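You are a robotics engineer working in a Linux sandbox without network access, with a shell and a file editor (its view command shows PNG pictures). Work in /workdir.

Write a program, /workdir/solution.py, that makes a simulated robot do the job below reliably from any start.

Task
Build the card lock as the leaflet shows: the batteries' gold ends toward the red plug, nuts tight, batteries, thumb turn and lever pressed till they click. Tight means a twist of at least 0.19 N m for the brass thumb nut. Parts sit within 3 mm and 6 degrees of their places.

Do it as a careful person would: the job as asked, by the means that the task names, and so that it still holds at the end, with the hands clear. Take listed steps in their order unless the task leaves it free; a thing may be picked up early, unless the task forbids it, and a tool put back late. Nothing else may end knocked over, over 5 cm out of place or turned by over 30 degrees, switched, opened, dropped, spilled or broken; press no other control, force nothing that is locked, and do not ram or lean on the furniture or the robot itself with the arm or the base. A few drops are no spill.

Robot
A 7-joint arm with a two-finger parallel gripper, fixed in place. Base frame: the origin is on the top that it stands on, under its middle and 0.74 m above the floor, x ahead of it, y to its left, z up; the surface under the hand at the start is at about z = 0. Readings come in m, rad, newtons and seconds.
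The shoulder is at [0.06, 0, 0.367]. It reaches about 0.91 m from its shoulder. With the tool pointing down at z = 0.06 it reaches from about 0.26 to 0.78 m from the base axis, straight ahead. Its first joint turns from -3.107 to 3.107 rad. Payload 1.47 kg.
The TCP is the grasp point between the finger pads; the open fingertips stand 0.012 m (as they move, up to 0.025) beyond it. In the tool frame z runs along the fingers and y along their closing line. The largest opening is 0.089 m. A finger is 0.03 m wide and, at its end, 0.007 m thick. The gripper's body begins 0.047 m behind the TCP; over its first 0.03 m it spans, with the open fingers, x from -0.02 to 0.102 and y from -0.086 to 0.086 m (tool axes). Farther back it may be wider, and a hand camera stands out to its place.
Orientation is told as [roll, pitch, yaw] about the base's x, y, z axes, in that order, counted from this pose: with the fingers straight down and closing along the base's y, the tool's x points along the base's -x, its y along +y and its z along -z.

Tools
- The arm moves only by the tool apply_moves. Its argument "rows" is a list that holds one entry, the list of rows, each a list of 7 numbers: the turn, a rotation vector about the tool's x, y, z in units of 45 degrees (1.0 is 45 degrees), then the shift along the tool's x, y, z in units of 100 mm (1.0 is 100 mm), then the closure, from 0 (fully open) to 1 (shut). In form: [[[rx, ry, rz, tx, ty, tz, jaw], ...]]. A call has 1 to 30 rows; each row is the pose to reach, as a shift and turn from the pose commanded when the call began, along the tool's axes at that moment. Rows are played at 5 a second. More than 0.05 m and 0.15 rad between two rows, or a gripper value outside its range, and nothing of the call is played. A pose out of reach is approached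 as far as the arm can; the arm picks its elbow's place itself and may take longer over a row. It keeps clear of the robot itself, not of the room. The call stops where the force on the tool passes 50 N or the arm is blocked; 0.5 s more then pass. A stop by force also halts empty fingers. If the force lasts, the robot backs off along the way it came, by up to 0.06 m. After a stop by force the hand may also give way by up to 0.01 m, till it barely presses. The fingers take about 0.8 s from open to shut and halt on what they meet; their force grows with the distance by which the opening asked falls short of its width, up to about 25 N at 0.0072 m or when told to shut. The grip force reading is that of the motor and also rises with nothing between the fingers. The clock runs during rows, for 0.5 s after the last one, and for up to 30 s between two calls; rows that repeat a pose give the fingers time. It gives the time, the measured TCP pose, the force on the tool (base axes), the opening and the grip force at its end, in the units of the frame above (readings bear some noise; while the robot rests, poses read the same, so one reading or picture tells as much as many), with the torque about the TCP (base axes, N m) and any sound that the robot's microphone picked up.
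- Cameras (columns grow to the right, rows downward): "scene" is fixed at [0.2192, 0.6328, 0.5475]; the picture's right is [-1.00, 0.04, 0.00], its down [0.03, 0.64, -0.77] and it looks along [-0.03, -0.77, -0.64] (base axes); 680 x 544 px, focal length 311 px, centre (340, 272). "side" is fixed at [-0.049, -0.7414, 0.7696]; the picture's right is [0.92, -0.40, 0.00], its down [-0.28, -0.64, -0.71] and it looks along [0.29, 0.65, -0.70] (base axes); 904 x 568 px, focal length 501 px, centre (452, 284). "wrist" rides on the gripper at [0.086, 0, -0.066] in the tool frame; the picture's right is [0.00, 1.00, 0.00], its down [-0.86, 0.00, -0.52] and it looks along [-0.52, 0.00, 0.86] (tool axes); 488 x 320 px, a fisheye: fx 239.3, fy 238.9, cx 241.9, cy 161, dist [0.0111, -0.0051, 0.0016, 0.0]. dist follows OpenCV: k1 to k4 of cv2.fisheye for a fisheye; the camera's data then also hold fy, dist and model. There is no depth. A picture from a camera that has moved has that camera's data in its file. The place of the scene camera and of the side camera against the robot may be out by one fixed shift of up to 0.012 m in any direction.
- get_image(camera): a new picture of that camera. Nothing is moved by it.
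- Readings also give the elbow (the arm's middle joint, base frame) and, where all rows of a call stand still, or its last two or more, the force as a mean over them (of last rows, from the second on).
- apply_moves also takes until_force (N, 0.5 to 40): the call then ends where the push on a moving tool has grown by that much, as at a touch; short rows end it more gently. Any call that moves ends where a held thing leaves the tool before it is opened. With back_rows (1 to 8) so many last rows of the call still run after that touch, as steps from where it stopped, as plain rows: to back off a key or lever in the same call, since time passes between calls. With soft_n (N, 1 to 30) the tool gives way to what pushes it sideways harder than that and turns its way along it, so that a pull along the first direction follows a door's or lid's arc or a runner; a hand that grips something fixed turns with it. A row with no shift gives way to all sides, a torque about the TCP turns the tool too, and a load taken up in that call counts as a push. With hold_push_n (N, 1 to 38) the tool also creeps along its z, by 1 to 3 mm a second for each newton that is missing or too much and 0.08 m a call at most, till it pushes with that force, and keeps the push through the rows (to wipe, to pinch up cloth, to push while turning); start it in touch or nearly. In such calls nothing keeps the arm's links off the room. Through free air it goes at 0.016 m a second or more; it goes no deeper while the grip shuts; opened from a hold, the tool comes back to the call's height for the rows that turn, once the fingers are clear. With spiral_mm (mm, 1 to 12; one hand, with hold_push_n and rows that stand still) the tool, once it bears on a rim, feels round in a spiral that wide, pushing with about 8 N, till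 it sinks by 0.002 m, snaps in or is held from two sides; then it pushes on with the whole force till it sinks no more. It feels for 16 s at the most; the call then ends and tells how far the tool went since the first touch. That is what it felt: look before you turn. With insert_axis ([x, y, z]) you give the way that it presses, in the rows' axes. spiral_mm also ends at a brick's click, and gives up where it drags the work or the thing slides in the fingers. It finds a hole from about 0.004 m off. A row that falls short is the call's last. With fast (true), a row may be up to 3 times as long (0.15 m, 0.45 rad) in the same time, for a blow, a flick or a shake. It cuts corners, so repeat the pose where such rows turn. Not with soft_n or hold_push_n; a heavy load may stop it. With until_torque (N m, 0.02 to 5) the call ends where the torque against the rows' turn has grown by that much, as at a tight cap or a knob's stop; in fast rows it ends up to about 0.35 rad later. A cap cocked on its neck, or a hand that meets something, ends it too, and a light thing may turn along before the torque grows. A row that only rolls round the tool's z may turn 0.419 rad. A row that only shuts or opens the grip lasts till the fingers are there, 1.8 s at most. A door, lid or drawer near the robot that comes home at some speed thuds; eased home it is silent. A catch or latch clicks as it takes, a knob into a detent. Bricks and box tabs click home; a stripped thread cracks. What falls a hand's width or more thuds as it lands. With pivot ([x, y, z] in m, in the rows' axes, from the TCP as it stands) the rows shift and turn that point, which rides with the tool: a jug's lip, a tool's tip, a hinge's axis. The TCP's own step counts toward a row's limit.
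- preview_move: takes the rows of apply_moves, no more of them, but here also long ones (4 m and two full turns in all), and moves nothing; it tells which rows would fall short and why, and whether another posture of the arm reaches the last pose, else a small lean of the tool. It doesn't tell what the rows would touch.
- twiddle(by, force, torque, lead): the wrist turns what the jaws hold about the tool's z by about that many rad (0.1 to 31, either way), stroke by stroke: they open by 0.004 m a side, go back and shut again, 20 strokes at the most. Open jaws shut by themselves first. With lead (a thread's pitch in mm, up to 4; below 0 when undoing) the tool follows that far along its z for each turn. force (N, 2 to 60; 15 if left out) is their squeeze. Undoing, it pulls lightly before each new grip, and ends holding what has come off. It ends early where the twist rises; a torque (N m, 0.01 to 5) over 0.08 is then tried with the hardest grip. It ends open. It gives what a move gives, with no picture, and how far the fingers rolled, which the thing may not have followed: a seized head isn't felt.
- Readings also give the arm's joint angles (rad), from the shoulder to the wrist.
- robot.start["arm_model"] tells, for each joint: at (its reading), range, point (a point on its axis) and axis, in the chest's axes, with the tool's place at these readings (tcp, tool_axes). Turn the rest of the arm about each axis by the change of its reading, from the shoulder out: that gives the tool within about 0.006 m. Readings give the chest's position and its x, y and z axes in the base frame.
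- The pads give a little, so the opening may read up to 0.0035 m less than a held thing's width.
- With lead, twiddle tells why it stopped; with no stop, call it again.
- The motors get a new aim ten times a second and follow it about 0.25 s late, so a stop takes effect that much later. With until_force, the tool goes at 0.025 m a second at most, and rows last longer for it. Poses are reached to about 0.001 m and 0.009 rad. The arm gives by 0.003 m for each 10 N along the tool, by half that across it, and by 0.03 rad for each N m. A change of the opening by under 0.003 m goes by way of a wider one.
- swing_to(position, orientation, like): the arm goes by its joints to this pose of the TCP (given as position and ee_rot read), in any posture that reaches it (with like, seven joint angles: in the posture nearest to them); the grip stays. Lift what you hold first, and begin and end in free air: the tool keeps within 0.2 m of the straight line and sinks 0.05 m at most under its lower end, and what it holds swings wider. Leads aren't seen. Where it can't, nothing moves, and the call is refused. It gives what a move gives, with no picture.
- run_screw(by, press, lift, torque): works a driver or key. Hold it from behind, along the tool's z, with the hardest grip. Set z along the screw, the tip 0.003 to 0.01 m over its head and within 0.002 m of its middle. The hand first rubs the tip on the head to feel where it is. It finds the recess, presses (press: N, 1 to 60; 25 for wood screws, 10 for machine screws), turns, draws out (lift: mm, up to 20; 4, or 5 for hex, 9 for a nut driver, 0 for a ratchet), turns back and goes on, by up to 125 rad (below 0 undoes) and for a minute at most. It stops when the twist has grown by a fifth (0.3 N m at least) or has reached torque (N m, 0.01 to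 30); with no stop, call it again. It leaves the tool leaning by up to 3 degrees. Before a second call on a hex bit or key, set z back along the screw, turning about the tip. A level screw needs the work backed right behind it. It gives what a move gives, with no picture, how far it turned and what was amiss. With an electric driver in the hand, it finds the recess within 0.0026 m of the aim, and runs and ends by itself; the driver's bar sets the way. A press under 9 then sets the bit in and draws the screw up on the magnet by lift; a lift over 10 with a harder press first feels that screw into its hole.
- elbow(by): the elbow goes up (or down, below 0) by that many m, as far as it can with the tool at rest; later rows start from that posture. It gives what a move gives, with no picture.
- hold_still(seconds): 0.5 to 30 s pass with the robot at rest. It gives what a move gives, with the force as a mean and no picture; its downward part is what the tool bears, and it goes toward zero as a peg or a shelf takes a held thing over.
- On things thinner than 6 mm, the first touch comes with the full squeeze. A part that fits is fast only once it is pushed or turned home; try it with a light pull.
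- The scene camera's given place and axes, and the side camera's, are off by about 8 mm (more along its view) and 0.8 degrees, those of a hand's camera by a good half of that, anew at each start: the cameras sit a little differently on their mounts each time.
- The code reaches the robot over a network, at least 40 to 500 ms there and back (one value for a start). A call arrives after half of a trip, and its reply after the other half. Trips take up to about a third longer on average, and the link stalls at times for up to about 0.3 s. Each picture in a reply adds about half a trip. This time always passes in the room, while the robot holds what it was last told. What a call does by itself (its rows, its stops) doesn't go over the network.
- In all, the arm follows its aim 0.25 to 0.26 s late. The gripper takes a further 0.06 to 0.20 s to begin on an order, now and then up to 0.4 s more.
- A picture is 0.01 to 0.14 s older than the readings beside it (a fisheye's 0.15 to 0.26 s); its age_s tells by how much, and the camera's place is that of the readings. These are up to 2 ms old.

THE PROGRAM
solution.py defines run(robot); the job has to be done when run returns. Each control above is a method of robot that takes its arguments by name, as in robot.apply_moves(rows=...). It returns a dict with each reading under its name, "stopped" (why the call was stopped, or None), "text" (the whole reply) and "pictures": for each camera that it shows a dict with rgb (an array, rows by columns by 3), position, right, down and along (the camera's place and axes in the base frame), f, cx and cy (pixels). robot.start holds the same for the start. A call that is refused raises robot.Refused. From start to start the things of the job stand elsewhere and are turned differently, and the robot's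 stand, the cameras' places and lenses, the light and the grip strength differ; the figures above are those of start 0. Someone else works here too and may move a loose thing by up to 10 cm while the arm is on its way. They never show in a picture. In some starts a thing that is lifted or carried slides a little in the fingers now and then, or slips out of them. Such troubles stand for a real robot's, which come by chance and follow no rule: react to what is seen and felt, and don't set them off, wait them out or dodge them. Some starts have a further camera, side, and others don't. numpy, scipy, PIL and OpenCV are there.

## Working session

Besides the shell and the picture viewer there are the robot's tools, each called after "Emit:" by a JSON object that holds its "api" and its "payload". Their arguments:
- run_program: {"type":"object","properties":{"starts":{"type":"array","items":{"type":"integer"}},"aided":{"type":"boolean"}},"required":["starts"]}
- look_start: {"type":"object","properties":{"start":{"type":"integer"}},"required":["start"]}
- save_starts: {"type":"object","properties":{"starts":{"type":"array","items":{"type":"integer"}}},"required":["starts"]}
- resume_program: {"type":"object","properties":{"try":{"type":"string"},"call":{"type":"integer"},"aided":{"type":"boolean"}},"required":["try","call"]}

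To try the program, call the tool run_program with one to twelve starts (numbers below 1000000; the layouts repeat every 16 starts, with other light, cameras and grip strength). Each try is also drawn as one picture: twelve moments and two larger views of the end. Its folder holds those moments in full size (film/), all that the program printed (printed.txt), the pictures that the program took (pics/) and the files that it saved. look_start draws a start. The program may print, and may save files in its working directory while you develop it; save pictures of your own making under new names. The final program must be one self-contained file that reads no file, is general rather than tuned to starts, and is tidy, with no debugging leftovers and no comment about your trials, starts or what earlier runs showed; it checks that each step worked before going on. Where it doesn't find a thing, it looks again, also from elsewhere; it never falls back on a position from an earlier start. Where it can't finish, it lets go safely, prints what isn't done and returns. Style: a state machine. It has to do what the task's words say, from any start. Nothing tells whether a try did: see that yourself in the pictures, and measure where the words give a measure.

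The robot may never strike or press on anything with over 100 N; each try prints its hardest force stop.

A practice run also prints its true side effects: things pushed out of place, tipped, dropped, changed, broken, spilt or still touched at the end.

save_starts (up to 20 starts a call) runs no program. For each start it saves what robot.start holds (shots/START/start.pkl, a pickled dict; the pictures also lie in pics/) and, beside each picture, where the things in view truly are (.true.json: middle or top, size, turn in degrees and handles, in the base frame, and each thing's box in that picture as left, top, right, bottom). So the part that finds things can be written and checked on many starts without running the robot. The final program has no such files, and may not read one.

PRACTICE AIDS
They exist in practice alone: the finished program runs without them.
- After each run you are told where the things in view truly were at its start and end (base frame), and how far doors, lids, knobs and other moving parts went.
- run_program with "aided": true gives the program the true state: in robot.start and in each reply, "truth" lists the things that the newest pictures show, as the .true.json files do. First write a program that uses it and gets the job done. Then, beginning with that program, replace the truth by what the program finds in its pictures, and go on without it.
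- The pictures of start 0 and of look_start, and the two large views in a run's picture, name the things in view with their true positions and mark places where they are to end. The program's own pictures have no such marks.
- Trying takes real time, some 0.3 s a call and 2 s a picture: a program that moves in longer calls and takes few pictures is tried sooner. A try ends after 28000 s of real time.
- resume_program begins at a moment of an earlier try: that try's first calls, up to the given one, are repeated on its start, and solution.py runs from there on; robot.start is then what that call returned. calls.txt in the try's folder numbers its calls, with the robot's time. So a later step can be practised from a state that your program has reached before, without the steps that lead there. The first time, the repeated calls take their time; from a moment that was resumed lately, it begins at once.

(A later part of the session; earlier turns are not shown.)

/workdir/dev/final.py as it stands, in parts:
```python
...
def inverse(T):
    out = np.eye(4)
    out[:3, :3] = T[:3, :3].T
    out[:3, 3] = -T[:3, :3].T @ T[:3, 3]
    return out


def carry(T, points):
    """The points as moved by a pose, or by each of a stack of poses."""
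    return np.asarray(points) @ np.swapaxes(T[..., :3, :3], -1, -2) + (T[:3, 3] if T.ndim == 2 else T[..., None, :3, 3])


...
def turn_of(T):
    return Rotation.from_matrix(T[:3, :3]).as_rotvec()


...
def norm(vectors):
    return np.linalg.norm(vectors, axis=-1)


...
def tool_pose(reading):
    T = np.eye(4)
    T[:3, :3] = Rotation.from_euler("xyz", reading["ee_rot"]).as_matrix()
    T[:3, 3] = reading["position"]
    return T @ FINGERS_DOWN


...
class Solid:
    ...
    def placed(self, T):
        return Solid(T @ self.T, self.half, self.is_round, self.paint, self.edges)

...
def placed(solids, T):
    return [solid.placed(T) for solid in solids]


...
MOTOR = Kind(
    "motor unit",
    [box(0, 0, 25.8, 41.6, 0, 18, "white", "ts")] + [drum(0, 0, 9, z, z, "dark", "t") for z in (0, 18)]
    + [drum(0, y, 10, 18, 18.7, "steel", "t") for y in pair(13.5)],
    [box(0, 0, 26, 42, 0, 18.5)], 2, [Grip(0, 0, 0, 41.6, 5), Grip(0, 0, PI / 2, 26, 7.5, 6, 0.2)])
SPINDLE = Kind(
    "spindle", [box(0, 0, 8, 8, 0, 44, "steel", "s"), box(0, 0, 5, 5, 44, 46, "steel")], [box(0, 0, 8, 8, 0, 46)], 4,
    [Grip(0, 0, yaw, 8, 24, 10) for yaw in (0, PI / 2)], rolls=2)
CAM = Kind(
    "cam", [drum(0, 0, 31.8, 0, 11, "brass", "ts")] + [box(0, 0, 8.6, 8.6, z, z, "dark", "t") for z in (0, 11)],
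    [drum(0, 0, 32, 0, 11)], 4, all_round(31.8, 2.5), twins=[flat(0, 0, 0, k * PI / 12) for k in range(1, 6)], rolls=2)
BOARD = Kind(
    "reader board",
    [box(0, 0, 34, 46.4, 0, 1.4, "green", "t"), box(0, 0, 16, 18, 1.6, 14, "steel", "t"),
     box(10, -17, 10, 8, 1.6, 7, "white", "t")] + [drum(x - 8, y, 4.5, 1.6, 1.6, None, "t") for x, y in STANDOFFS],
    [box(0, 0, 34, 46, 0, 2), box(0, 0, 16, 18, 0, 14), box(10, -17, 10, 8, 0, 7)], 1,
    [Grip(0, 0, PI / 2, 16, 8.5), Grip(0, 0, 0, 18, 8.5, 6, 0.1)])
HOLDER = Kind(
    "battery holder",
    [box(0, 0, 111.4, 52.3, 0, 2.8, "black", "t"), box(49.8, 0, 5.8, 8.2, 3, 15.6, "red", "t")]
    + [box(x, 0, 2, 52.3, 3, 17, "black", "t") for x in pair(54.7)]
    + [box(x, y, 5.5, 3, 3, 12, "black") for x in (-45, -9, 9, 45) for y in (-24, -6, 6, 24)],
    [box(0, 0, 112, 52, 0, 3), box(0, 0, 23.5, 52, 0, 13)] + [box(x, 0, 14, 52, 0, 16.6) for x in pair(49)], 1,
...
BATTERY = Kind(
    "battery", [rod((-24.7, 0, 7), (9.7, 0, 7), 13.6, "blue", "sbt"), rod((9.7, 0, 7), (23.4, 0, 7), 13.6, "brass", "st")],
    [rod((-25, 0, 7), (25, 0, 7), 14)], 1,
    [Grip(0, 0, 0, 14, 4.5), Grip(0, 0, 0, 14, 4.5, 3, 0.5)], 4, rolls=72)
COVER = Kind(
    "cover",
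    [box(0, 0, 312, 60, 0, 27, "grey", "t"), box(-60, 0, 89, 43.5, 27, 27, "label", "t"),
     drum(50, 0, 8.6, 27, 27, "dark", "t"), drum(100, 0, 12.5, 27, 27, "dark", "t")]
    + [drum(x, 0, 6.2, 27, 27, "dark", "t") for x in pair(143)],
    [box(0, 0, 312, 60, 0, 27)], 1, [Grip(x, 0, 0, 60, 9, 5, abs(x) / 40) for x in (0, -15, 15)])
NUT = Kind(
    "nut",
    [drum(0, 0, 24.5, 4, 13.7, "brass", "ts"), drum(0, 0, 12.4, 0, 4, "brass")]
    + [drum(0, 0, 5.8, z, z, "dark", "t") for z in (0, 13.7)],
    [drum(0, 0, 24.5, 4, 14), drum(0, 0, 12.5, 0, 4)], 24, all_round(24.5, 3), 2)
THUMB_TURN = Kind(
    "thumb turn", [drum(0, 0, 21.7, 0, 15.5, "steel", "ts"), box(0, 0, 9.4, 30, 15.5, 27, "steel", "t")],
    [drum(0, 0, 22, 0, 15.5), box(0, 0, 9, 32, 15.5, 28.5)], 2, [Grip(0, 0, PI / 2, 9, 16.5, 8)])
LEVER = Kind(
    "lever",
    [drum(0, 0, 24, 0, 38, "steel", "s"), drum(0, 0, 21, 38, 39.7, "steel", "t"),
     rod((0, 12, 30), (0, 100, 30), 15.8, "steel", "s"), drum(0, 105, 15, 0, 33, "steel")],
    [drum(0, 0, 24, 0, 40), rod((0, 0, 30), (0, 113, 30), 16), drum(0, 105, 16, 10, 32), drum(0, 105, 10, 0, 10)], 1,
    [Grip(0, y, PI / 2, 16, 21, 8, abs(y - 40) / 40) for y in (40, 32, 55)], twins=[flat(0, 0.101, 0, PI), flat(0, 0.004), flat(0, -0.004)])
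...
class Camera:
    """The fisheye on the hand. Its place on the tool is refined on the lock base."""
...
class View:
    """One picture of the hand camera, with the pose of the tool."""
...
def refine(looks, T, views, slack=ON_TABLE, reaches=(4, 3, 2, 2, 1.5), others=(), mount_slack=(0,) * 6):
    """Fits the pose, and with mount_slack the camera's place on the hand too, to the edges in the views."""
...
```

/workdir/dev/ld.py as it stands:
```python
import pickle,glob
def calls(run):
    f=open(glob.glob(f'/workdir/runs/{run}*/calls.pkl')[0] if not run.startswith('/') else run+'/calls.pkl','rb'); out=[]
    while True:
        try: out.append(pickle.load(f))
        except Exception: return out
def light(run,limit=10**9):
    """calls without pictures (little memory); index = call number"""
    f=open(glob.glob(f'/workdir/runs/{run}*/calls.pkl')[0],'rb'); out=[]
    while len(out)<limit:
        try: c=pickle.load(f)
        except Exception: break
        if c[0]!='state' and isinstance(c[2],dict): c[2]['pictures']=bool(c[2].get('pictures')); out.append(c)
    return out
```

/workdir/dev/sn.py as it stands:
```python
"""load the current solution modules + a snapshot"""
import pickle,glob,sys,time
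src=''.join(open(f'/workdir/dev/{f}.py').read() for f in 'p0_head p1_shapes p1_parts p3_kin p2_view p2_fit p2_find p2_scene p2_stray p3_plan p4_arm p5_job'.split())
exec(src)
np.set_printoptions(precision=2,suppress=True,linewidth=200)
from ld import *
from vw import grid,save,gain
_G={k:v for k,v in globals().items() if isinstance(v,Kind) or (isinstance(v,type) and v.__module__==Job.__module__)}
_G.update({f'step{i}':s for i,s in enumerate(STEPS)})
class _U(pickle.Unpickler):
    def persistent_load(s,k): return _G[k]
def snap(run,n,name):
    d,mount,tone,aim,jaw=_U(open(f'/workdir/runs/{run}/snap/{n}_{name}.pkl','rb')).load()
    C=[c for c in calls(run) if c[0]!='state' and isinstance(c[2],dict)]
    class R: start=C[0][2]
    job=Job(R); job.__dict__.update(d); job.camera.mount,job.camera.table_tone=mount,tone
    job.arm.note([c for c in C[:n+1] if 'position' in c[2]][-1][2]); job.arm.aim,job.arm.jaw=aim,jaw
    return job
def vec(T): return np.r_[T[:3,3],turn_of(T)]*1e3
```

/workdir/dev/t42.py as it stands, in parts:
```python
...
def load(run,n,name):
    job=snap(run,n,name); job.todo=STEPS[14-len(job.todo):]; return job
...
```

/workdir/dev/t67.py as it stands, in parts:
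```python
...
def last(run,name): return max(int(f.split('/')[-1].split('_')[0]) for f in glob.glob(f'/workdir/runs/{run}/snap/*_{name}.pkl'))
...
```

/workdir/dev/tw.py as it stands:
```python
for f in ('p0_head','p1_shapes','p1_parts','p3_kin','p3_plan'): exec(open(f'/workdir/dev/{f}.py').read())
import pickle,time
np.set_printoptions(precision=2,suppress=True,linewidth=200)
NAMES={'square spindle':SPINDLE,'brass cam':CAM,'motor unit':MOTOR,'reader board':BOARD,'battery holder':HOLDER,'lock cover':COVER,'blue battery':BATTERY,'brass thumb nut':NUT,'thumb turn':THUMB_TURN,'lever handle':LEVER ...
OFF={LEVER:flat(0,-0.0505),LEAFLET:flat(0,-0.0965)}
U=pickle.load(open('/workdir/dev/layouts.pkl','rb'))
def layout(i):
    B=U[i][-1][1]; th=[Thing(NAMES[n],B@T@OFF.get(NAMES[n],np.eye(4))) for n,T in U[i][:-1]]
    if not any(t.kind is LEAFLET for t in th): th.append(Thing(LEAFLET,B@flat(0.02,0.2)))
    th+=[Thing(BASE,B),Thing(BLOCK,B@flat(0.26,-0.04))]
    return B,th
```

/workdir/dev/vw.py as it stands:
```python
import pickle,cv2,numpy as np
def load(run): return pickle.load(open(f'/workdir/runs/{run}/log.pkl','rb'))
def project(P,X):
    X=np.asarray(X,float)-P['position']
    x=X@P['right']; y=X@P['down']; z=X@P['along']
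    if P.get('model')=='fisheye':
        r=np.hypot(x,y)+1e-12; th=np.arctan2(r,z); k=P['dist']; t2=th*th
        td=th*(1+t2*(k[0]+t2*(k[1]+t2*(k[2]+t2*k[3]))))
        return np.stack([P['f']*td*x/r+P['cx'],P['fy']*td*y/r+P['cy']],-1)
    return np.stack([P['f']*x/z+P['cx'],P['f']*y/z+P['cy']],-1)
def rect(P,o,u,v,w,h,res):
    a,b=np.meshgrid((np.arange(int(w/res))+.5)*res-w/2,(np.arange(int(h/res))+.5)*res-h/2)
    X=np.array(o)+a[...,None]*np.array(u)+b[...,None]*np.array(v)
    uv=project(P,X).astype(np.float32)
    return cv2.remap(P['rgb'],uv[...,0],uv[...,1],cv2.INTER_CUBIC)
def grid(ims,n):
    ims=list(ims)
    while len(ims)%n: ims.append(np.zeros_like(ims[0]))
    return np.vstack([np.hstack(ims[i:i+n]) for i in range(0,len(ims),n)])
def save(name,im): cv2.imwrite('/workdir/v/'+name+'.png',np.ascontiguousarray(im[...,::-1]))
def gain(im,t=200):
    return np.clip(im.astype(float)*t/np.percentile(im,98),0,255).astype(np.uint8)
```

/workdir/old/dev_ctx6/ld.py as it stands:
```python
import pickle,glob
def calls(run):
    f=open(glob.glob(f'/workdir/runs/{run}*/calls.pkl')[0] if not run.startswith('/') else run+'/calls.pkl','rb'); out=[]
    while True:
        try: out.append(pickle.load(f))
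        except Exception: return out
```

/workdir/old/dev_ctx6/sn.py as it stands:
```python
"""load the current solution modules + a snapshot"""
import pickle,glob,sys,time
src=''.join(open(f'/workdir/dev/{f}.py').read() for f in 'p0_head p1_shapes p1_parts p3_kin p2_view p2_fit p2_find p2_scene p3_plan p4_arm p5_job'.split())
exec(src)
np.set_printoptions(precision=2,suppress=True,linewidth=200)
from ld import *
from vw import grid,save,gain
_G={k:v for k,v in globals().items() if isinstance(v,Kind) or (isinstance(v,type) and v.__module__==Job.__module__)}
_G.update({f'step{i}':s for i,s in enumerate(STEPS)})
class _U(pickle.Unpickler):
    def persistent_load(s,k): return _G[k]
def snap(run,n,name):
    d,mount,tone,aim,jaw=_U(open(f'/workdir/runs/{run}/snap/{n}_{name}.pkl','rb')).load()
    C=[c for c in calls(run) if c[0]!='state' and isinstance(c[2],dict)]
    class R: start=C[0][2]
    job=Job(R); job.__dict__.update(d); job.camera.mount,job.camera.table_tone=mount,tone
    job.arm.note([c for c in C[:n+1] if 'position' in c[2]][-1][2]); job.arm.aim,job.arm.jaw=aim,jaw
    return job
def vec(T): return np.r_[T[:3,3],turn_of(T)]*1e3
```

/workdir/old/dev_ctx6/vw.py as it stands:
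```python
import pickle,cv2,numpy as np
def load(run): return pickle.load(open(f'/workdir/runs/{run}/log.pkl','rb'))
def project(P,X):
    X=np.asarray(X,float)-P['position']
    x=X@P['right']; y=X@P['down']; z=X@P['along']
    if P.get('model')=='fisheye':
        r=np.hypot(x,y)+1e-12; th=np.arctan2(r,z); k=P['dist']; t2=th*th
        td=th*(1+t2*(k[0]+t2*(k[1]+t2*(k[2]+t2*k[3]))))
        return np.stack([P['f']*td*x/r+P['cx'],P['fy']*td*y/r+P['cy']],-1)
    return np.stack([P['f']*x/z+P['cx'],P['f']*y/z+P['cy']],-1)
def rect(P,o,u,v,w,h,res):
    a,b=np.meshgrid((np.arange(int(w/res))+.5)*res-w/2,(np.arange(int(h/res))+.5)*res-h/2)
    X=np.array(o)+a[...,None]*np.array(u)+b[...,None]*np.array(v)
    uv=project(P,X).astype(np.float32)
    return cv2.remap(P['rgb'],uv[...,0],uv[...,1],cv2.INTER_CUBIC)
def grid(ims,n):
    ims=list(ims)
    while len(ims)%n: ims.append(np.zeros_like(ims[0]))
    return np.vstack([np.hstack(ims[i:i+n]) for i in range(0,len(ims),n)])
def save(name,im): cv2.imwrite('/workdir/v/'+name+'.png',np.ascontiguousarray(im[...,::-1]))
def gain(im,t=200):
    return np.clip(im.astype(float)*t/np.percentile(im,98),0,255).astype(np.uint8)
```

```bash
cd /workdir/dev; cat p1_parts.py | cut -c1-200; cat t71.py | head -40
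```

```text
# ---------------------------------------------------------------- the things of the job
# Each kind is drawn in its own frame, in mm, with z = 0 at its underside. Once fitted, a part's axes are the lock's:
# x runs from the battery end to the hub end, y to the side that the lever points to.

# Where the fingers take a part. At yaw 0 they close along its y; tips is their height and gap their room on each side.
Grip = namedtuple("Grip", "x y yaw width tips gap cost", defaults=(6, 0.0))


class Kind:
    """A sort of thing: what it looks like, the room it takes, how often its shape repeats in a turn, its grips.
    Its twins are the other poses in which it has much the same colours; in as many rolls about its x it is the same."""

    def __init__(self, name, looks, hull, repeats=1, grips=(), count=1, twins=(), rolls=1):
        self.name, self.looks, self.hull, self.repeats, self.grips, self.count = name, looks, hull, repeats, grips, count
        self.twins = [np.eye(4), *twins]
        self.corners = np.vstack([carry(solid.T, CUBE * solid.half) for solid in looks])
        self.radius, self.height = norm(self.corners[:, :2]).max(), self.corners[:, 2].max()
        self.is_round = looks[0].is_round and repeats > 2
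        self.rolls = [turned_about(hull[0].T[:3, 3], (2 * PI * k / rolls, 0, 0)) for k in range(rolls)]

    @cached_property
    def shell(self):
        return skin_of(self.hull, self.radius / 25 + 0.5 * MM)

    @cached_property
    def middle(self):
        return np.average(self.shell.points, 0, self.shell.areas)

    @cached_property
    def facets(self):
        """The normals of its convex hull, each divided by that face's distance from its middle."""
        planes = np.unique(ConvexHull(self.shell.points - self.middle).equations.round(6), axis=0)
        return planes[:, :3] / -planes[:, 3:]

    def falls_to(self, downs):
        """Let go with these directions of its own pointing down, it topples until those returned do."""
        for _ in range(6):
            downs = self.facets[(downs @ self.facets.T).argmax(-1)]
        return unit(downs)

    @cached_property
    def rests(self):
        """Its directions that point down in the ways that it can lie on the table."""
        return unit(np.unique(self.falls_to(self.facets).round(3), axis=0))

    def standing(self, down):
        """Its pose on the table, with this direction of its own pointing down and its middle over the origin."""
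        return pose(UP * ((self.shell.points - self.middle) @ down).max(), turn_between(down, -UP)) @ pose(-self.middle)

    def settled(self, T):
        """The pose that it comes to if it is let go like this over the table."""
        rest = self.standing(self.falls_to(-T[2, :3]))
        turn = turn_between(T[:3, :3] @ rest[2, :3], UP)
        return pose((*carry(T, self.middle)[:2], carry(rest, self.middle)[2]), turn) @ pose(turn=turn_of(T)) @ pose(-self.middle)

    def righted(self, T):
        """The most upright of the poses that are the same as this one."""
        return min((T @ roll for roll in self.rolls), key=tilt_of)


class Thing:
    """Something in the room; grade tells how good the best view of it was, trust how well it matched there."""

    def __init__(self, kind, T, grade=np.inf, trust=1.0):
        self.kind, self.T, self.grade, self.trust = kind, T, grade, trust
        self.area, self.match, self.visits = 0.0, 0.0, 0

    @property
    def is_sure(self):
        return self.trust > 1.3 - 0.06 * self.visits and self.grade > 2.2

    def looks(self):
        return placed(self.kind.looks, self.T)

    def hull(self):
        return placed(self.kind.hull, self.T)


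def pair(size):
    return (-size, size)


def all_round(width, tips):
    return [Grip(0, 0, yaw, width, tips) for yaw in np.arange(12) * PI / 12]


STANDOFFS = ((-3, -17), (-3, 17), (19, 17))
BASE = Kind(
    "lock base",
    [box(0, 0, 360, 100, 0, 45, "wood"), box(0, 0, 312.5, 60.8, 45, 47.5, "plate", "t"),
     drum(100, 0, 22.1, 47, 58.4, "hub", "t"), box(100, 0, 8.1, 8.1, 58.4, 58.4, "dark", "t"), box(50, 0, 7, 4, 47, 86)]
    + [drum(x, 0, 9.6, 47, 70.5) for x in pair(143)] + [drum(x, 0, 5.8, 70.5, 89) for x in pair(143)],
    [box(0, 0, 360, 100, 0, 45), box(0, 0, 410, 30, 0, 6), box(0, 0, 312, 60, 45, 47), drum(100, 0, 22, 47, 58),
     box(50, 0, 7, 4, 47, 86), box(50, 0, 33, 27, 47, 52)]
    + [drum(x, 0, 9.6, 47, 70.5) for x in pair(143)] + [drum(x, 0, 5.8, 70.5, 89) for x in pair(143)]
    + [drum(x, y, 3, 47, 59) for x, y in STANDOFFS] + [drum(x, 0, 4, 47, 56) for x in (-116, -60)])
LEAFLET_SLOPE = pose(turn=(PI / 3, 0, 0))
LEAFLET = Kind(
    "leaflet", [box(0, 153, 420, 306, -3, 0, "paper").placed(LEAFLET_SLOPE), box(0, 96, 420, 193, 0, 3, "paper")],
    [box(0, 153, 436, 322, -10, 6).placed(LEAFLET_SLOPE), box(0, 96, 426, 199, 0, 5), box(0, 140, 300, 120, 0, 140)])
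TRAY = Kind(
    "tray", [box(0, 0, 134, 71, 0, 4, "pine", "t")],
    [box(0, 0, 134, 71, 0, 4)] + [box(x, y, 7, 3, 4, 7) for x in pair(22.5) + pair(59) for y in pair(13.7) + pair(31)], 2)
BLOCK = Kind(
    "spindle's block",
    [box(0, 0, 35.7, 35.7, 0, 18, "pine", "ts"), box(0, 0, 8, 8, 18, 50)],
    [box(0, 0, 36, 36, 0, 19), box(0, 0, 8, 8, 0, 50)], 4)
MOTOR = Kind(
    "motor unit",
    [box(0, 0, 25.8, 41.6, 0, 18, "white", "ts")] + [drum(0, 0, 9, z, z, "dark", "t") for z in (0, 18)]
    + [drum(0, y, 10, 18, 18.7, "steel", "t") for y in pair(13.5)],
    [box(0, 0, 26, 42, 0, 18.5)], 2, [Grip(0, 0, 0, 41.6, 5), Grip(0, 0, PI / 2, 26, 7.5, 6, 0.2)])
SPINDLE = Kind(
    "spindle", [box(0, 0, 8, 8, 0, 44, "steel", "s"), box(0, 0, 5, 5, 44, 46, "steel")], [box(0, 0, 8, 8, 0, 46)], 4,
    [Grip(0, 0, yaw, 8, 24, 10) for yaw in (0, PI / 2)], rolls=2)
CAM = Kind(
    "cam", [drum(0, 0, 31.8, 0, 11, "brass", "ts")] + [box(0, 0, 8.6, 8.6, z, z, "dark", "t") for z in (0, 11)],
    [drum(0, 0, 32, 0, 11)], 4, all_round(31.8, 2.5), twins=[flat(0, 0, 0, k * PI / 12) for k in range(1, 6)], rolls=2)
BOARD = Kind(
    "reader board",
    [box(0, 0, 34, 46.4, 0, 1.4, "green", "t"), box(0, 0, 16, 18, 1.6, 14, "steel", "t"),
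     box(10, -17, 10, 8, 1.6, 7, "white", "t")] + [drum(x - 8, y, 4.5, 1.6, 1.6, None, "t") for x, y in STANDOFFS],
    [box(0, 0, 34, 46, 0, 2), box(0, 0, 16, 18, 0, 14), box(10, -17, 10, 8, 0, 7)], 1,
    [Grip(0, 0, PI / 2, 16, 8.5), Grip(0, 0, 0, 18, 8.5, 6, 0.1)])
HOLDER = Kind(
    "battery holder",
    [box(0, 0, 111.4, 52.3, 0, 2.8, "black", "t"), box(49.8, 0, 5.8, 8.2, 3, 15.6, "red", "t")]
    + [box(x, 0, 2, 52.3, 3, 17, "black", "t") for x in pair(54.7)]
    + [box(x, y, 5.5, 3, 3, 12, "black") for x in (-45, -9, 9, 45) for y in (-24, -6, 6, 24)],
    [box(0, 0, 112, 52, 0, 3), box(0, 0, 23.5, 52, 0, 13)] + [box(x, 0, 14, 52, 0, 16.6) for x in pair(49)], 1,
    [Grip(0, 0, 0, 52, 1.5)])
BATTERY = Kind(
    "battery", [rod((-24.7, 0, 7), (9.7, 0, 7), 13.6, "blue", "sbt"), rod((9.7, 0, 7), (23.4, 0, 7), 13.6, "brass", "st")],
    [rod((-25, 0, 7), (25, 0, 7), 14)], 1,
    [Grip(0, 0, 0, 14, 4.5), Grip(0, 0, 0, 14, 4.5, 3, 0.5)], 4, rolls=72)
COVER = Kind(
    "cover",
    [box(0, 0, 312, 60, 0, 27, "grey", "t"), box(-60, 0, 89, 43.5, 27, 27, "label", "t"),
     drum(50, 0, 8.6, 27, 27, "dark", "t"), drum(100, 0, 12.5, 27, 27, "dark", "t")]
    + [drum(x, 0, 6.2, 27, 27, "dark", "t") for x in pair(143)],
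    [box(0, 0, 312, 60, 0, 27)], 1, [Grip(x, 0, 0, 60, 9, 5, abs(x) / 40) for x in (0, -15, 15)])
NUT = Kind(
    "nut",
    [drum(0, 0, 24.5, 4, 13.7, "brass", "ts"), drum(0, 0, 12.4, 0, 4, "brass")]
    + [drum(0, 0, 5.8, z, z, "dark", "t") for z in (0, 13.7)],
    [drum(0, 0, 24.5, 4, 14), drum(0, 0, 12.5, 0, 4)], 24, all_round(24.5, 3), 2)
THUMB_TURN = Kind(
    "thumb turn", [drum(0, 0, 21.7, 0, 15.5, "steel", "ts"), box(0, 0, 9.4, 30, 15.5, 27, "steel", "t")],
    [drum(0, 0, 22, 0, 15.5), box(0, 0, 9, 32, 15.5, 28.5)], 2, [Grip(0, 0, PI / 2, 9, 16.5, 8)])
LEVER = Kind(
    "lever",
    [drum(0, 0, 24, 0, 38, "steel", "s"), drum(0, 0, 21, 38, 39.7, "steel", "t"),
     rod((0, 12, 30), (0, 100, 30), 15.8, "steel", "s"), drum(0, 105, 15, 0, 33, "steel")],
    [drum(0, 0, 24, 0, 40), rod((0, 0, 30), (0, 113, 30), 16), drum(0, 105, 16, 10, 32), drum(0, 105, 10, 0, 10)], 1,
    [Grip(0, y, PI / 2, 16, 21, 8, abs(y - 40) / 40) for y in (40, 32, 55)], twins=[flat(0, 0.101, 0, PI), flat(0, 0.004), flat(0, -0.004)])

# The leaflet's steps: a part, its seat on the lock, how far above the seat it first meets the lock (rise) and comes to
# rest (rest), and how it is made fast from there. A part with play on its seat has to be centred to within `leeway`;
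# the thumb turn's catch only holds if the cover's hole is centred on the tail pin.
Step = namedtuple("Step", "kind seat rise rest fastening leeway", defaults=(0.0, None, None))
TAIL_PIN = np.array([0.05, 0, 0.047])
STEPS = ([Step(MOTOR, flat(0.05, 0, 0.047), 0.039, leeway=0.0016), Step(SPINDLE, flat(0.1, 0, 0.047), 0.011),
          Step(CAM, flat(0.1, 0, 0.058), 0.035), Step(BOARD, flat(0.008, 0, 0.052), 0.008),
          Step(HOLDER, flat(-0.074, 0, 0.047), 0.009)]
         + [Step(BATTERY, flat(-0.074 + x, y, 0.0507), 0.0135, 0.0047, "press") for x in pair(0.027) for y in pair(0.015)]
         + [Step(COVER, flat(0, 0, 0.047), 0.046, leeway=0.00045)]
         + [Step(NUT, flat(x, 0, 0.074), 0.0155, 0.0065, "thread") for x in pair(0.143)]
         + [Step(THUMB_TURN, flat(0.05, 0, 0.074), 0.014, 0.001, "push"),
            Step(LEVER, flat(0.1, 0, 0.074), 0.019, 0.001, "push")])
exec(open('/workdir/dev/sn.py').read())
exec(open('/workdir/dev/tw.py').read().split("U=pickle")[0].split("np.set_printoptions")[1].split('\n',1)[1])
exec("def tpose"+open('/workdir/dev/ds.py').read().split("def tpose")[1]); exec(open('/workdir/dev/rp.py').read().split('\n',1)[1])
import os
def snaps(run,name): return sorted(int(f.split('/')[-1].split('_')[0]) for f in glob.glob(f'/workdir/runs/{run}/snap/*_{name}.pkl'))
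def full(kind): return [Solid(s.T,s.half,s.is_round,s.paint,'tsb' if s.half[2]>MM else 't') for s in kind.looks]
def report(L):
    out=[];seen=[]
    for m,g in L.all:
        if all(norm(turn_of(inverse(T)@g.T)[:2])>0.3 and abs(tilt_of(T)-tilt_of(g.T))>0.1 or norm((T-g.T)[:3,3])>0.005 for T in seen) or not seen: out.append(f'[{m:.2f} {np.degrees(tilt_of(g.T)):.0f}deg s{g.score:.2f} m{g.fit.match:.2f} d{g.doubt:.2f}]')
        seen.append(g.T)
    return ' '.join(out[:3])
if __name__=='__main__' and 't71' in sys.argv[0]:
  ims=[]
  for run in ('026_start66','026_start67','026_start69','026_start75','026_start76'):
    cam,V,st=rviews(run)
    for i,v in enumerate(V):
        if v.tag[0]=='after' and V[i-1].tag[0]!='after':
            job=snap(run,max(n for n in snaps(run,'recover') if n<v.index),'recover'); kind=job.part.kind
            old=[u for u in V[:i] if u.tag[0]=='record'][-3:]; new=V[i:i+3]; close=[u for u in V[i+3:i+8] if u.tag[0]=='close']
            t0=time.time()
            E=[Evidence(kind,a,job.scene,b) for a,b in zip(new,old)]+[Evidence(kind,u,job.scene) for u in [V[i+3]]+close]
            tr=min([t for u in close for k,T,t in u.truth if k is kind],key=lambda t:norm(close[0].project(np.array(t['centre']))-(242,130)))
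            c=np.array(tr['centre'])
            print(run,kind.name,c*1e3,tr['tilt'],tr['yaw'],f'{time.time()-t0:.1f}s',[[(int(s*1e6),int(norm(m-c)*1e3)) for s,m,r in e.clues() if job.scene.on_table(m,0.005)] for e in E])
            t0=time.time(); L=Locator(kind,c+(0.008,-0.006,0),E[4:],job.scene.hulls(),job.rng); g=L.best([])
            print('   ',(carry(g.T,kind.middle)-c)*1e3,round(np.degrees(yaw_of(g.T))),f'{time.time()-t0:.1f}s',report(L))
```

```bash
cd /workdir/dev; cat > t100.py <<'E'
import pickle,glob,sys,os
out=[]
for d in sorted(glob.glob('/workdir/runs/0[23][0-9]_start*')):
    if not os.path.exists(d+'/calls.pkl') or int(d.split('/')[-1][:3])<25: continue
    f=open(d+'/calls.pkl','rb'); st=None; last=None; n=-1; start=None
    while True:
        try: c=pickle.load(f)
        except Exception: break
        if c[0]=='state': st=(c[3],c[2]); continue
        if not isinstance(c[2],dict): continue
        n+=1
        if start is None:
            start=c[2] if c[2].get('pictures') else None
            if start: start={**start,'pictures':{'wrist':{**start['pictures']['wrist']}}}
        if 'position' in c[2]: last=c[2]
        if c[0]=='get_image' and st and st[0][0]=='align' and c[2].get('truth') and start:
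            out.append(dict(run=d.split('/')[-1],n=n,kind=st[0][1],state={k:st[1][k] for k in('mount','tone','held','target')},rgb=c[2]['pictures']['wrist']['rgb'],last={k:last[k] for k in('position','ee_rot','grip_width')},truth=c[2]['truth'],start=start))
pickle.dump(out,open('/workdir/dev/aligns.pkl','wb')); print(len(out))
E
timeout 560 python3 t100.py; ls -la aligns.pkl; cat p2_view.py
```

```text
336
-rw-r--r-- 1 agent agent 171187640 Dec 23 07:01 aligns.pkl


# ---------------------------------------------------------------- the hand camera

class Camera:
    """The fisheye on the hand. Its place on the tool is refined on the lock base."""

    def __init__(self, reading):
        picture = reading["pictures"]["wrist"]
        place = np.eye(4)
        axes = np.array([picture["right"], picture["down"], picture["along"]]).T
        place[:3, :3], place[:3, 3] = Rotation.from_matrix(axes).as_matrix(), picture["position"]
        self.mount = inverse(tool_pose(reading)) @ place
        self.focal = np.array([picture["f"], picture["fy"]])
        self.centre = np.array([picture["cx"], picture["cy"]]) - 0.5
        self.dist = np.append(np.array(picture["dist"])[::-1], 1)
        self.size = np.array(picture["rgb"].shape[1::-1])
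        pixels = np.stack(np.meshgrid(*map(np.arange, self.size)), -1)
        offsets = (pixels - self.centre) / self.focal
        angle = norm(offsets)
        for _ in range(4):
            angle = norm(offsets) / np.polyval(self.dist, angle ** 2)
        self.rays = np.dstack([offsets * (np.sin(angle) / (norm(offsets) + 1e-9))[..., None], np.cos(angle)])
        self.table_tone = None
        self.field = (angle < 1.0) & (pixels > 2).all(-1) & (pixels < self.size - [3, 24]).all(-1)

    def project(self, points):
        """Pixels of points that are given in the camera's frame."""
        aside = norm(points[..., :2]) + 1e-12
        angle = np.arctan2(aside, points[..., 2])
        scale = angle * np.polyval(self.dist, np.minimum(angle, 1.4) ** 2) / aside
        return points[..., :2] * scale[..., None] * self.focal + self.centre

    def free_field(self, width):
        """The pixels that show the room and not the fingers."""
        pad, tip = width / 2 / MM, fingertip(width) / MM
        mask = self.field.astype(np.uint8)
        for side in (-1, 1):
            for half, inner, outer, front, back in ((16.5, 0, 8, 0, 20), (16.5, 0, 13, 14, 45), (20, -8, 42, 42, 70)):
                corners = itertools.product(pair(half), side * (pad + np.array([inner - 0.5, outer])),
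                                            (tip - front + 0.5, tip - back))
                pixels = self.project(carry(inverse(self.mount), np.array(list(corners)) * MM))
                cv2.fillConvexPoly(mask, cv2.convexHull(pixels.round().astype(np.int32)), 0)
        return cv2.erode(mask, np.ones((5, 5), np.uint8)) > 0


def sample(image, pixels, method=cv2.INTER_LINEAR):
    """The image's values at these pixels, interpolated."""
    shape = pixels.shape[:-1]
    count = int(np.prod(shape))
    grid = np.zeros((count // 4096 + 1, 4096 if count > 4096 else max(count, 1), 2), np.float32)
    grid.reshape(-1, 2)[:count] = pixels.reshape(-1, 2)
    values = cv2.remap(image, grid, None, method, borderMode=cv2.BORDER_REPLICATE)
    return values.reshape((-1,) + image.shape[2:])[:count].reshape(shape + image.shape[2:])


class View:
    """One picture of the hand camera, with the pose of the tool."""

    def __init__(self, camera, rgb, tool, width):
        self.camera, self.rgb, self.tool = camera, rgb, tool
        self.free = camera.free_field(width)
        self.soft = cv2.GaussianBlur(np.sqrt(rgb.astype(np.float32)), (0, 0), 0.6)
        logs = np.log(cv2.GaussianBlur(rgb.astype(np.float32), (0, 0), 0.8) + 6)
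        self.tones = np.dstack([logs[..., 0] - logs[..., 1], logs[..., 2] - logs[..., 1], logs[..., 1]])

    @cached_property
    def colours(self):
        return colours_of(self.tones - self.camera.table_tone, self.free, self.rgb)

    @property
    def place(self):
        return self.tool @ self.camera.mount

    @property
    def eye(self):
        return self.place[:3, 3]

    def project(self, points):
        return self.camera.project(carry(inverse(self.place), points))

    def shows(self, pixels):
        column, row = np.moveaxis(np.clip(pixels.round(), 0, self.camera.size - 1).astype(int), -1, 0)
        return self.free[row, column]

    def ground(self, height):
        """Where each pixel's ray meets the level plane at this height."""
        rays = self.camera.rays @ self.place[:3, :3].T
        return self.eye + rays * ((height - self.eye[2]) / np.minimum(rays[..., 2:], -0.02))
```

```bash
cd /workdir/dev; cat > t101.py <<'E'
exec(open('/workdir/dev/tw.py').read())
A=pickle.load(open('/workdir/dev/aligns.pkl','rb'))
KN={'square spindle':SPINDLE,'brass cam':CAM,'motor unit':MOTOR,'reader board':BOARD,'battery holder':HOLDER,'lock cover':COVER,'blue battery':BATTERY,'brass thumb nut':NUT,'thumb turn':THUMB_TURN,'lever handle':LEVER}
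KK={k.name:k for k in KN.values()}
cams={}
def case(a):
    if a['run'] not in cams: cams.clear(); cams[a['run']]=Camera(a['start'])
    cam=cams[a['run']]; cam.mount,cam.table_tone=a['state']['mount'],a['state']['tone']
    v=View(cam,a['rgb'],tool_pose(a['last']),a['last']['grip_width']); kind=KK[a['kind']]; held=a['state']['held']
    P=v.tool@held; c=[t for t in a['truth'] if KN.get(t['name']) is kind]
    if not c: return None
    t=min(c,key=lambda t:norm(P[:2,3]-t['centre'][:2]))
    off=v.tool[:3,:3].T@(np.r_[t['centre'][:2],t['foot_top_z'][0]]-carry(P,(0,0.0505*(kind is LEVER),0)))
    return v,kind,held,off,t
def old(v,kind,held):
    is_large = kind in (HOLDER, COVER)
    slack = (0.002 * is_large, 0.0003, 0.003, 0, 0.04 * is_large, 0.1 * (kind is CAM))
    fit = refine(placed(kind.looks, held), v.tool, [v], slack, (8, 6, 4, 3, 2, 1.5))
    change = np.r_[(inverse(v.tool) @ fit.T)[:3, 3], turn_of(inverse(v.tool) @ fit.T)]
    raw=change.copy()
    change *= (abs(change) > np.maximum(3 * fit.spread, (0.0012, 1, 0.001, 1, 0.05, 0.01))) * (fit.match > 0.5)
    return change,fit,raw
if 't101' in sys.argv[0]:
  for a in A:
    c=case(a)
    if c is None: continue
    v,kind,held,off,t=c
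    if norm(off)>0.03: continue
    ch,fit,raw=old(v,kind,held)
    if abs(off[[0,2]]).max()>0.0015 or abs(off-ch[:3])[[0,2]].max()>0.0015 or (t['tilt']>1 and kind is not BATTERY): print(a['run'],a['n'],kind.name,'true',off*1e3,'tilt',t['tilt'],'raw',raw[[0,2,4]]*1e3,f'm{fit.match:.2f}','left',(off-ch[:3])[[0,2]]*1e3)
E
head -c 600 tw.py; timeout 560 python3 t101.py
```

```text
for f in ('p0_head','p1_shapes','p1_parts','p3_kin','p3_plan'): exec(open(f'/workdir/dev/{f}.py').read())
import pickle,time
np.set_printoptions(precision=2,suppress=True,linewidth=200)
NAMES={'square spindle':SPINDLE,'brass cam':CAM,'motor unit':MOTOR,'reader board':BOARD,'battery holder':HOLDER,'lock cover':COVER,'blue battery':BATTERY,'brass thumb nut':NUT,'thumb turn':THUMB_TURN,'lever handle':LEVER,'leaflet':LEAFLET}
OFF={LEVER:flat(0,-0.0505),LEAFLET:flat(0,-0.0965)}
U=pickle.load(open('/workdir/dev/layouts.pkl','rb'))
def layout(i):
    B=U[i][-1][1]; th=[Thing(NAMES[n],B@T@OFF.get(NAMETraceback (most recent call last):
  File "/workdir/dev/t101.py", line 23, in <module>
    if 't101' in sys.argv[0]:
                 ^^^
NameError: name 'sys' is not defined. Did you forget to import 'sys'?
```

```bash
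cd /workdir/dev; sed -i "1s/.*/exec(open('\/workdir\/dev\/sn.py').read())/" t101.py; timeout 560 python3 t101.py
```

```text
025_start48 152 reader board true [-0.28 -0.   -0.2 ] tilt 3 raw [ 0.   -0.86  0.  ] m0.73 left [-0.28 -0.2 ]
025_start48 212 battery holder true [ 3.1  -0.08 26.91] tilt 27 raw [ -0.53   3.12 -80.21] m0.43 left [ 3.1  26.91]
025_start48 217 battery holder true [ 2.55 -0.4  26.41] tilt 27 raw [  2.8  -2.4 -14.9] m0.46 left [ 2.55 26.41]
025_start48 222 battery holder true [ 2.85  0.24 25.  ] tilt 27 raw [ -0.45   4.08 -90.3 ] m0.45 left [ 2.85 25.  ]
025_start48 280 battery holder true [ 2.72  0.13 26.81] tilt 27 raw [ 2.34 -2.93 14.74] m0.49 left [ 2.72 26.81]
025_start48 285 battery holder true [ 3.83 -0.21 26.5 ] tilt 27 raw [ 2.48 -2.61  8.94] m0.48 left [ 3.83 26.5 ]
025_start48 290 battery holder true [ 3.27  0.14 26.22] tilt 27 raw [  1.84   0.12 -52.8 ] m0.46 left [ 3.27 26.22]
025_start48 322 battery holder true [ 2.5   0.16 25.1 ] tilt 27 raw [ -0.48   1.92 -33.35] m0.41 left [ 2.5 25.1]
025_start48 327 battery holder true [ 3.01 -0.29 24.41] tilt 27 raw [ -0.67   2.7  -23.54] m0.42 left [ 3.01 24.41]
025_start48 332 battery holder true [ 3.07 -0.05 24.42] tilt 27 raw [ 0.91 -1.73 -9.58] m0.48 left [ 3.07 24.42]
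025_start48 389 battery holder true [ 3.68  0.25 25.89] tilt 27 raw [  1.57   0.95 -42.52] m0.46 left [ 3.68 25.89]
025_start48 394 battery holder true [ 3.44  0.24 25.22] tilt 27 raw [  1.24   0.51 -44.91] m0.41 left [ 3.44 25.22]
025_start48 399 battery holder true [ 4.26 -0.07 23.14] tilt 27 raw [ 1.5  -1.62 26.54] m0.43 left [ 4.26 23.14]
025_start48 431 battery holder true [ 2.89  0.02 26.71] tilt 27 raw [  1.06   0.71 -60.93] m0.43 left [ 2.89 26.71]
025_start48 436 battery holder true [ 3.29 -0.06 26.52] tilt 27 raw [  1.18   0.42 -60.02] m0.44 left [ 3.29 26.52]
025_start48 441 battery holder true [ 2.99 -0.02 25.  ] tilt 27 raw [  1.64   0.69 -64.93] m0.55 left [ 1.35 25.  ]
025_start48 500 battery holder true [-3.09  1.34  8.83] tilt 8 raw [ -3.51   6.61 -71.44] m0.42 left [-3.09  8.83]
025_start48 553 battery holder true [ 2.26 -0.47 25.  ] tilt 28 raw [  -3.25    7.51 -123.8 ] m0.52 left [ 5.51 17.49]
025_start48 558 battery holder true [ 4.76 -0.89 14.33] tilt 26 raw [  1.82   0.13 -14.49] m0.53 left [ 2.94 14.33]
025_start48 563 battery holder true [ 3.41  0.15 15.79] tilt 28 raw [  0.76  -2.03 -13.  ] m0.50 left [ 3.41 17.82]
025_start48 621 battery holder true [ 3.35  0.47 26.39] tilt 27 raw [ 2.16 -3.31  6.17] m0.47 left [ 3.35 26.39]
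025_start48 626 battery holder true [ 2.6  -0.13 25.42] tilt 27 raw [  2.6   -1.61 -35.59] m0.51 left [ 0.   27.04]
025_start48 631 battery holder true [ 0.51  0.46 26.74] tilt 27 raw [ -1.69   3.31 -89.47] m0.45 left [ 0.51 26.74]
025_start48 663 battery holder true [ 2.72 -0.03 26.02] tilt 27 raw [ 2.19 -2.98  1.82] m0.44 left [ 2.72 26.02]
025_start48 668 battery holder true [ 2.73  0.23 25.81] tilt 27 raw [ 2.   -2.89  4.75] m0.44 left [ 2.73 25.81]
025_start48 673 battery holder true [ 2.52  0.05 26.81] tilt 27 raw [ 2.13 -3.33  8.81] m0.45 left [ 2.52 26.81]
025_start48 756 battery holder true [ 3.28  0.66 26.51] tilt 27 raw [ 1.85 -1.81 13.7 ] m0.48 left [ 3.28 26.51]
025_start48 761 battery holder true [ 2.58 -0.26 26.62] tilt 27 raw [ 1.74 -1.85  2.39] m0.45 left [ 2.58 26.62]
025_start48 766 battery holder true [ 3.69 -0.3  22.71] tilt 27 raw [  1.29   2.34 -45.31] m0.51 left [ 2.4  20.37]
025_start48 824 battery holder true [-3.    0.33  7.3 ] tilt 6 raw [ -2.7    4.49 -53.41] m0.42 left [-3.   7.3]
025_start49 82 motor unit true [ 0.59 -0.1   2.  ] tilt 0 raw [-0.    1.66  0.  ] m0.78 left [0.59 0.34]
025_start51 632 thumb turn true [-0.64 -0.36 -0.09] tilt 0 raw [ 0.   -3.57  0.  ] m1.00 left [-0.64  3.47]
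026_start64 651 lever true [ 1.96  0.19 -0.2 ] tilt 0 raw [ 0.   -2.33  0.  ] m0.91 left [1.96 2.13]
026_start65 436 battery true [ 0.54 -0.1   0.5 ] tilt 0 raw [ 0.   -1.77  0.  ] m0.58 left [0.54 2.27]
026_start66 102 motor unit true [0.72 0.3  2.2 ] tilt 0 raw [0.   2.44 0.  ] m0.69 left [ 0.72 -0.24]
026_start66 476 battery true [1.22 0.3  1.9 ] tilt 144 raw [-0.   -0.28  0.  ] m0.81 left [1.22 1.9 ]
026_start67 521 battery holder true [ 1.   -0.05  4.2 ] tilt 0 raw [-1.96  4.37 27.63] m0.60 left [ 2.96 -0.17]
026_start67 950 nut true [-3.33  0.43 -0.31] tilt 180 raw [-0.    0.29  0.  ] m0.78 left [-3.33 -0.31]
026_start69 75 motor unit true [0.16 0.34 3.  ] tilt 0 raw [-0.    2.63  0.  ] m0.76 left [0.16 0.37]
026_start70 270 battery holder true [ 0.27 -0.27 -0.3 ] tilt 0 raw [ 1.65 -2.68 40.28] m0.56 left [-1.38  2.37]
026_start72 224 battery holder true [ 0.42 -0.35  0.3 ] tilt 0 raw [ 1.63 -2.4  38.24] m0.61 left [-1.2  2.7]
026_start72 473 cover true [ 0.91 -0.4   0.7 ] tilt 0 raw [ 0.66 -1.2   9.17] m0.83 left [0.91 1.91]
026_start72 574 nut true [ 1.83  0.12 -0.2 ] tilt 1 raw [-0.    0.07  0.  ] m0.93 left [ 1.83 -0.2 ]
026_start72 610 thumb turn true [ 0.16 -0.03  0.4 ] tilt 0 raw [ 0.   -2.25  0.  ] m1.00 left [0.16 2.66]
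026_start72 675 lever true [ 1.41  0.46 -0.12] tilt 0 raw [-0.   -2.13  0.  ] m0.94 left [1.41 2.  ]
026_start73 255 battery holder true [0.34 0.25 0.3 ] tilt 0 raw [ 1.88 -1.76 43.31] m0.57 left [-1.54  2.06]
026_start73 726 lever true [ 0.51 -0.03 -0.26] tilt 0 raw [ 0.   -1.79  0.  ] m0.89 left [0.51 1.53]
026_start73 733 lever true [-0.2  -0.18  4.79] tilt 3 raw [0.   1.52 0.  ] m0.92 left [-0.2   3.27]
026_start74 440 battery true [-0.67  0.23  2.  ] tilt 23 raw [-0.   -1.24  0.  ] m0.67 left [-0.67  3.24]
026_start75 251 battery holder true [-0.3   0.25  1.7 ] tilt 0 raw [ 1.19 -0.97 40.61] m0.59 left [-0.3  1.7]
026_start75 515 cover true [-0.01  0.2   2.1 ] tilt 0 raw [-0.3   0.71  7.34] m0.82 left [-0.01  2.1 ]
026_start75 715 lever true [ 1.   -0.57  0.41] tilt 0 raw [ 0.   -1.55  0.  ] m0.87 left [1.   1.96]
026_start76 537 cover true [1.11 0.07 2.9 ] tilt 0 raw [0.38 2.35 5.64] m0.87 left [1.11 0.55]
026_start76 697 lever true [ 0.9  -0.51  0.4 ] tilt 0 raw [ 0.   -1.39  0.  ] m0.72 left [0.9  1.79]
029_start67 687 battery true [ 1.05 -0.    1.5 ] tilt 0 raw [0.   1.19 0.  ] m0.74 left [1.05 0.32]
029_start67 764 battery true [-0.35 -0.46  2.3 ] tilt 158 raw [ 0.   -0.59  0.  ] m0.77 left [-0.35  2.3 ]
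029_start67 832 battery true [ 0.2  -0.09  1.5 ] tilt 0 raw [0.   0.35 0.  ] m0.78 left [0.2 1.5]
029_start67 870 cover true [-0.03  0.2   1.89] tilt 1 raw [-0.38 -0.06 -7.14] m0.82 left [-0.03  1.89]
029_start69 812 lever true [-0.03 -0.12 -0.26] tilt 0 raw [ 0.   -1.78  0.  ] m0.69 left [-0.03  1.52]
033_start100 604 nut true [0.96 0.4  3.3 ] tilt 0 raw [0.   3.24 0.  ] m0.72 left [0.96 0.06]
033_start100 677 lever true [0.49 0.19 0.43] tilt 1 raw [ 0.   -1.16  0.  ] m0.83 left [0.49 1.59]
033_start103 316 battery true [-0.04 -0.5   2.  ] tilt 156 raw [ 0.   -0.27  0.  ] m0.71 left [-0.04  2.  ]
033_start103 782 lever true [ 0.28 -0.2   0.24] tilt 1 raw [ 0.   -2.31  0.  ] m0.82 left [0.28 2.55]
033_start109 247 battery holder true [ 0.85 -0.3   6.2 ] tilt 0 raw [ -5.41  11.09 -94.05] m0.54 left [ 6.26 -4.89]
033_start109 304 battery holder true [ 7.46 -0.48 -3.36] tilt 2 raw [  -3.64   13.7  -140.55] m0.59 left [ 11.11 -17.07]
033_start109 502 battery true [ 0.29 -0.21  1.6 ] tilt 0 raw [0.   0.82 0.  ] m0.87 left [0.29 1.6 ]
033_start109 622 battery true [ 0.36 -0.14  2.6 ] tilt 38 raw [ 0.   -0.21  0.  ] m0.85 left [0.36 2.6 ]
033_start109 690 battery true [ 0.05 -0.55  2.  ] tilt 90 raw [0.   0.94 0.  ] m0.88 left [0.05 2.  ]
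033_start109 914 battery true [-0.46  0.3   1.8 ] tilt 79 raw [-0.   -0.67  0.  ] m0.79 left [-0.46  1.8 ]
033_start110 457 cover true [ 0.97 -0.06  0.93] tilt 0 raw [  1.27  -1.03 -11.57] m0.75 left [-0.3   1.96]
033_start110 682 lever true [ 1.57 -0.06  0.2 ] tilt 0 raw [ 0.   -1.74  0.  ] m0.93 left [1.57 1.94]
033_start98 453 battery true [-0.07 -0.06  2.4 ] tilt 127 raw [-0.   -0.58  0.  ] m0.78 left [-0.07  2.4 ]
033_start99 235 battery holder true [0.18 0.2  7.1 ] tilt 0 raw [ -4.14   7.03 -56.09] m0.53 left [4.32 0.07]
033_start99 292 battery holder true [ 4.83  0.29 -0.08] tilt 0 raw [ 0.46  0.25 46.4 ] m0.58 left [ 4.83 -0.08]
033_start99 639 cover true [ 1.89 -0.09  5.99] tilt 0 raw [0.74 5.38 2.13] m0.88 left [1.89 0.61]
033_start99 787 thumb turn true [-0.42  0.2  -0.4 ] tilt 0 raw [ 0.  -3.5  0. ] m0.92 left [-0.42  3.1 ]
```

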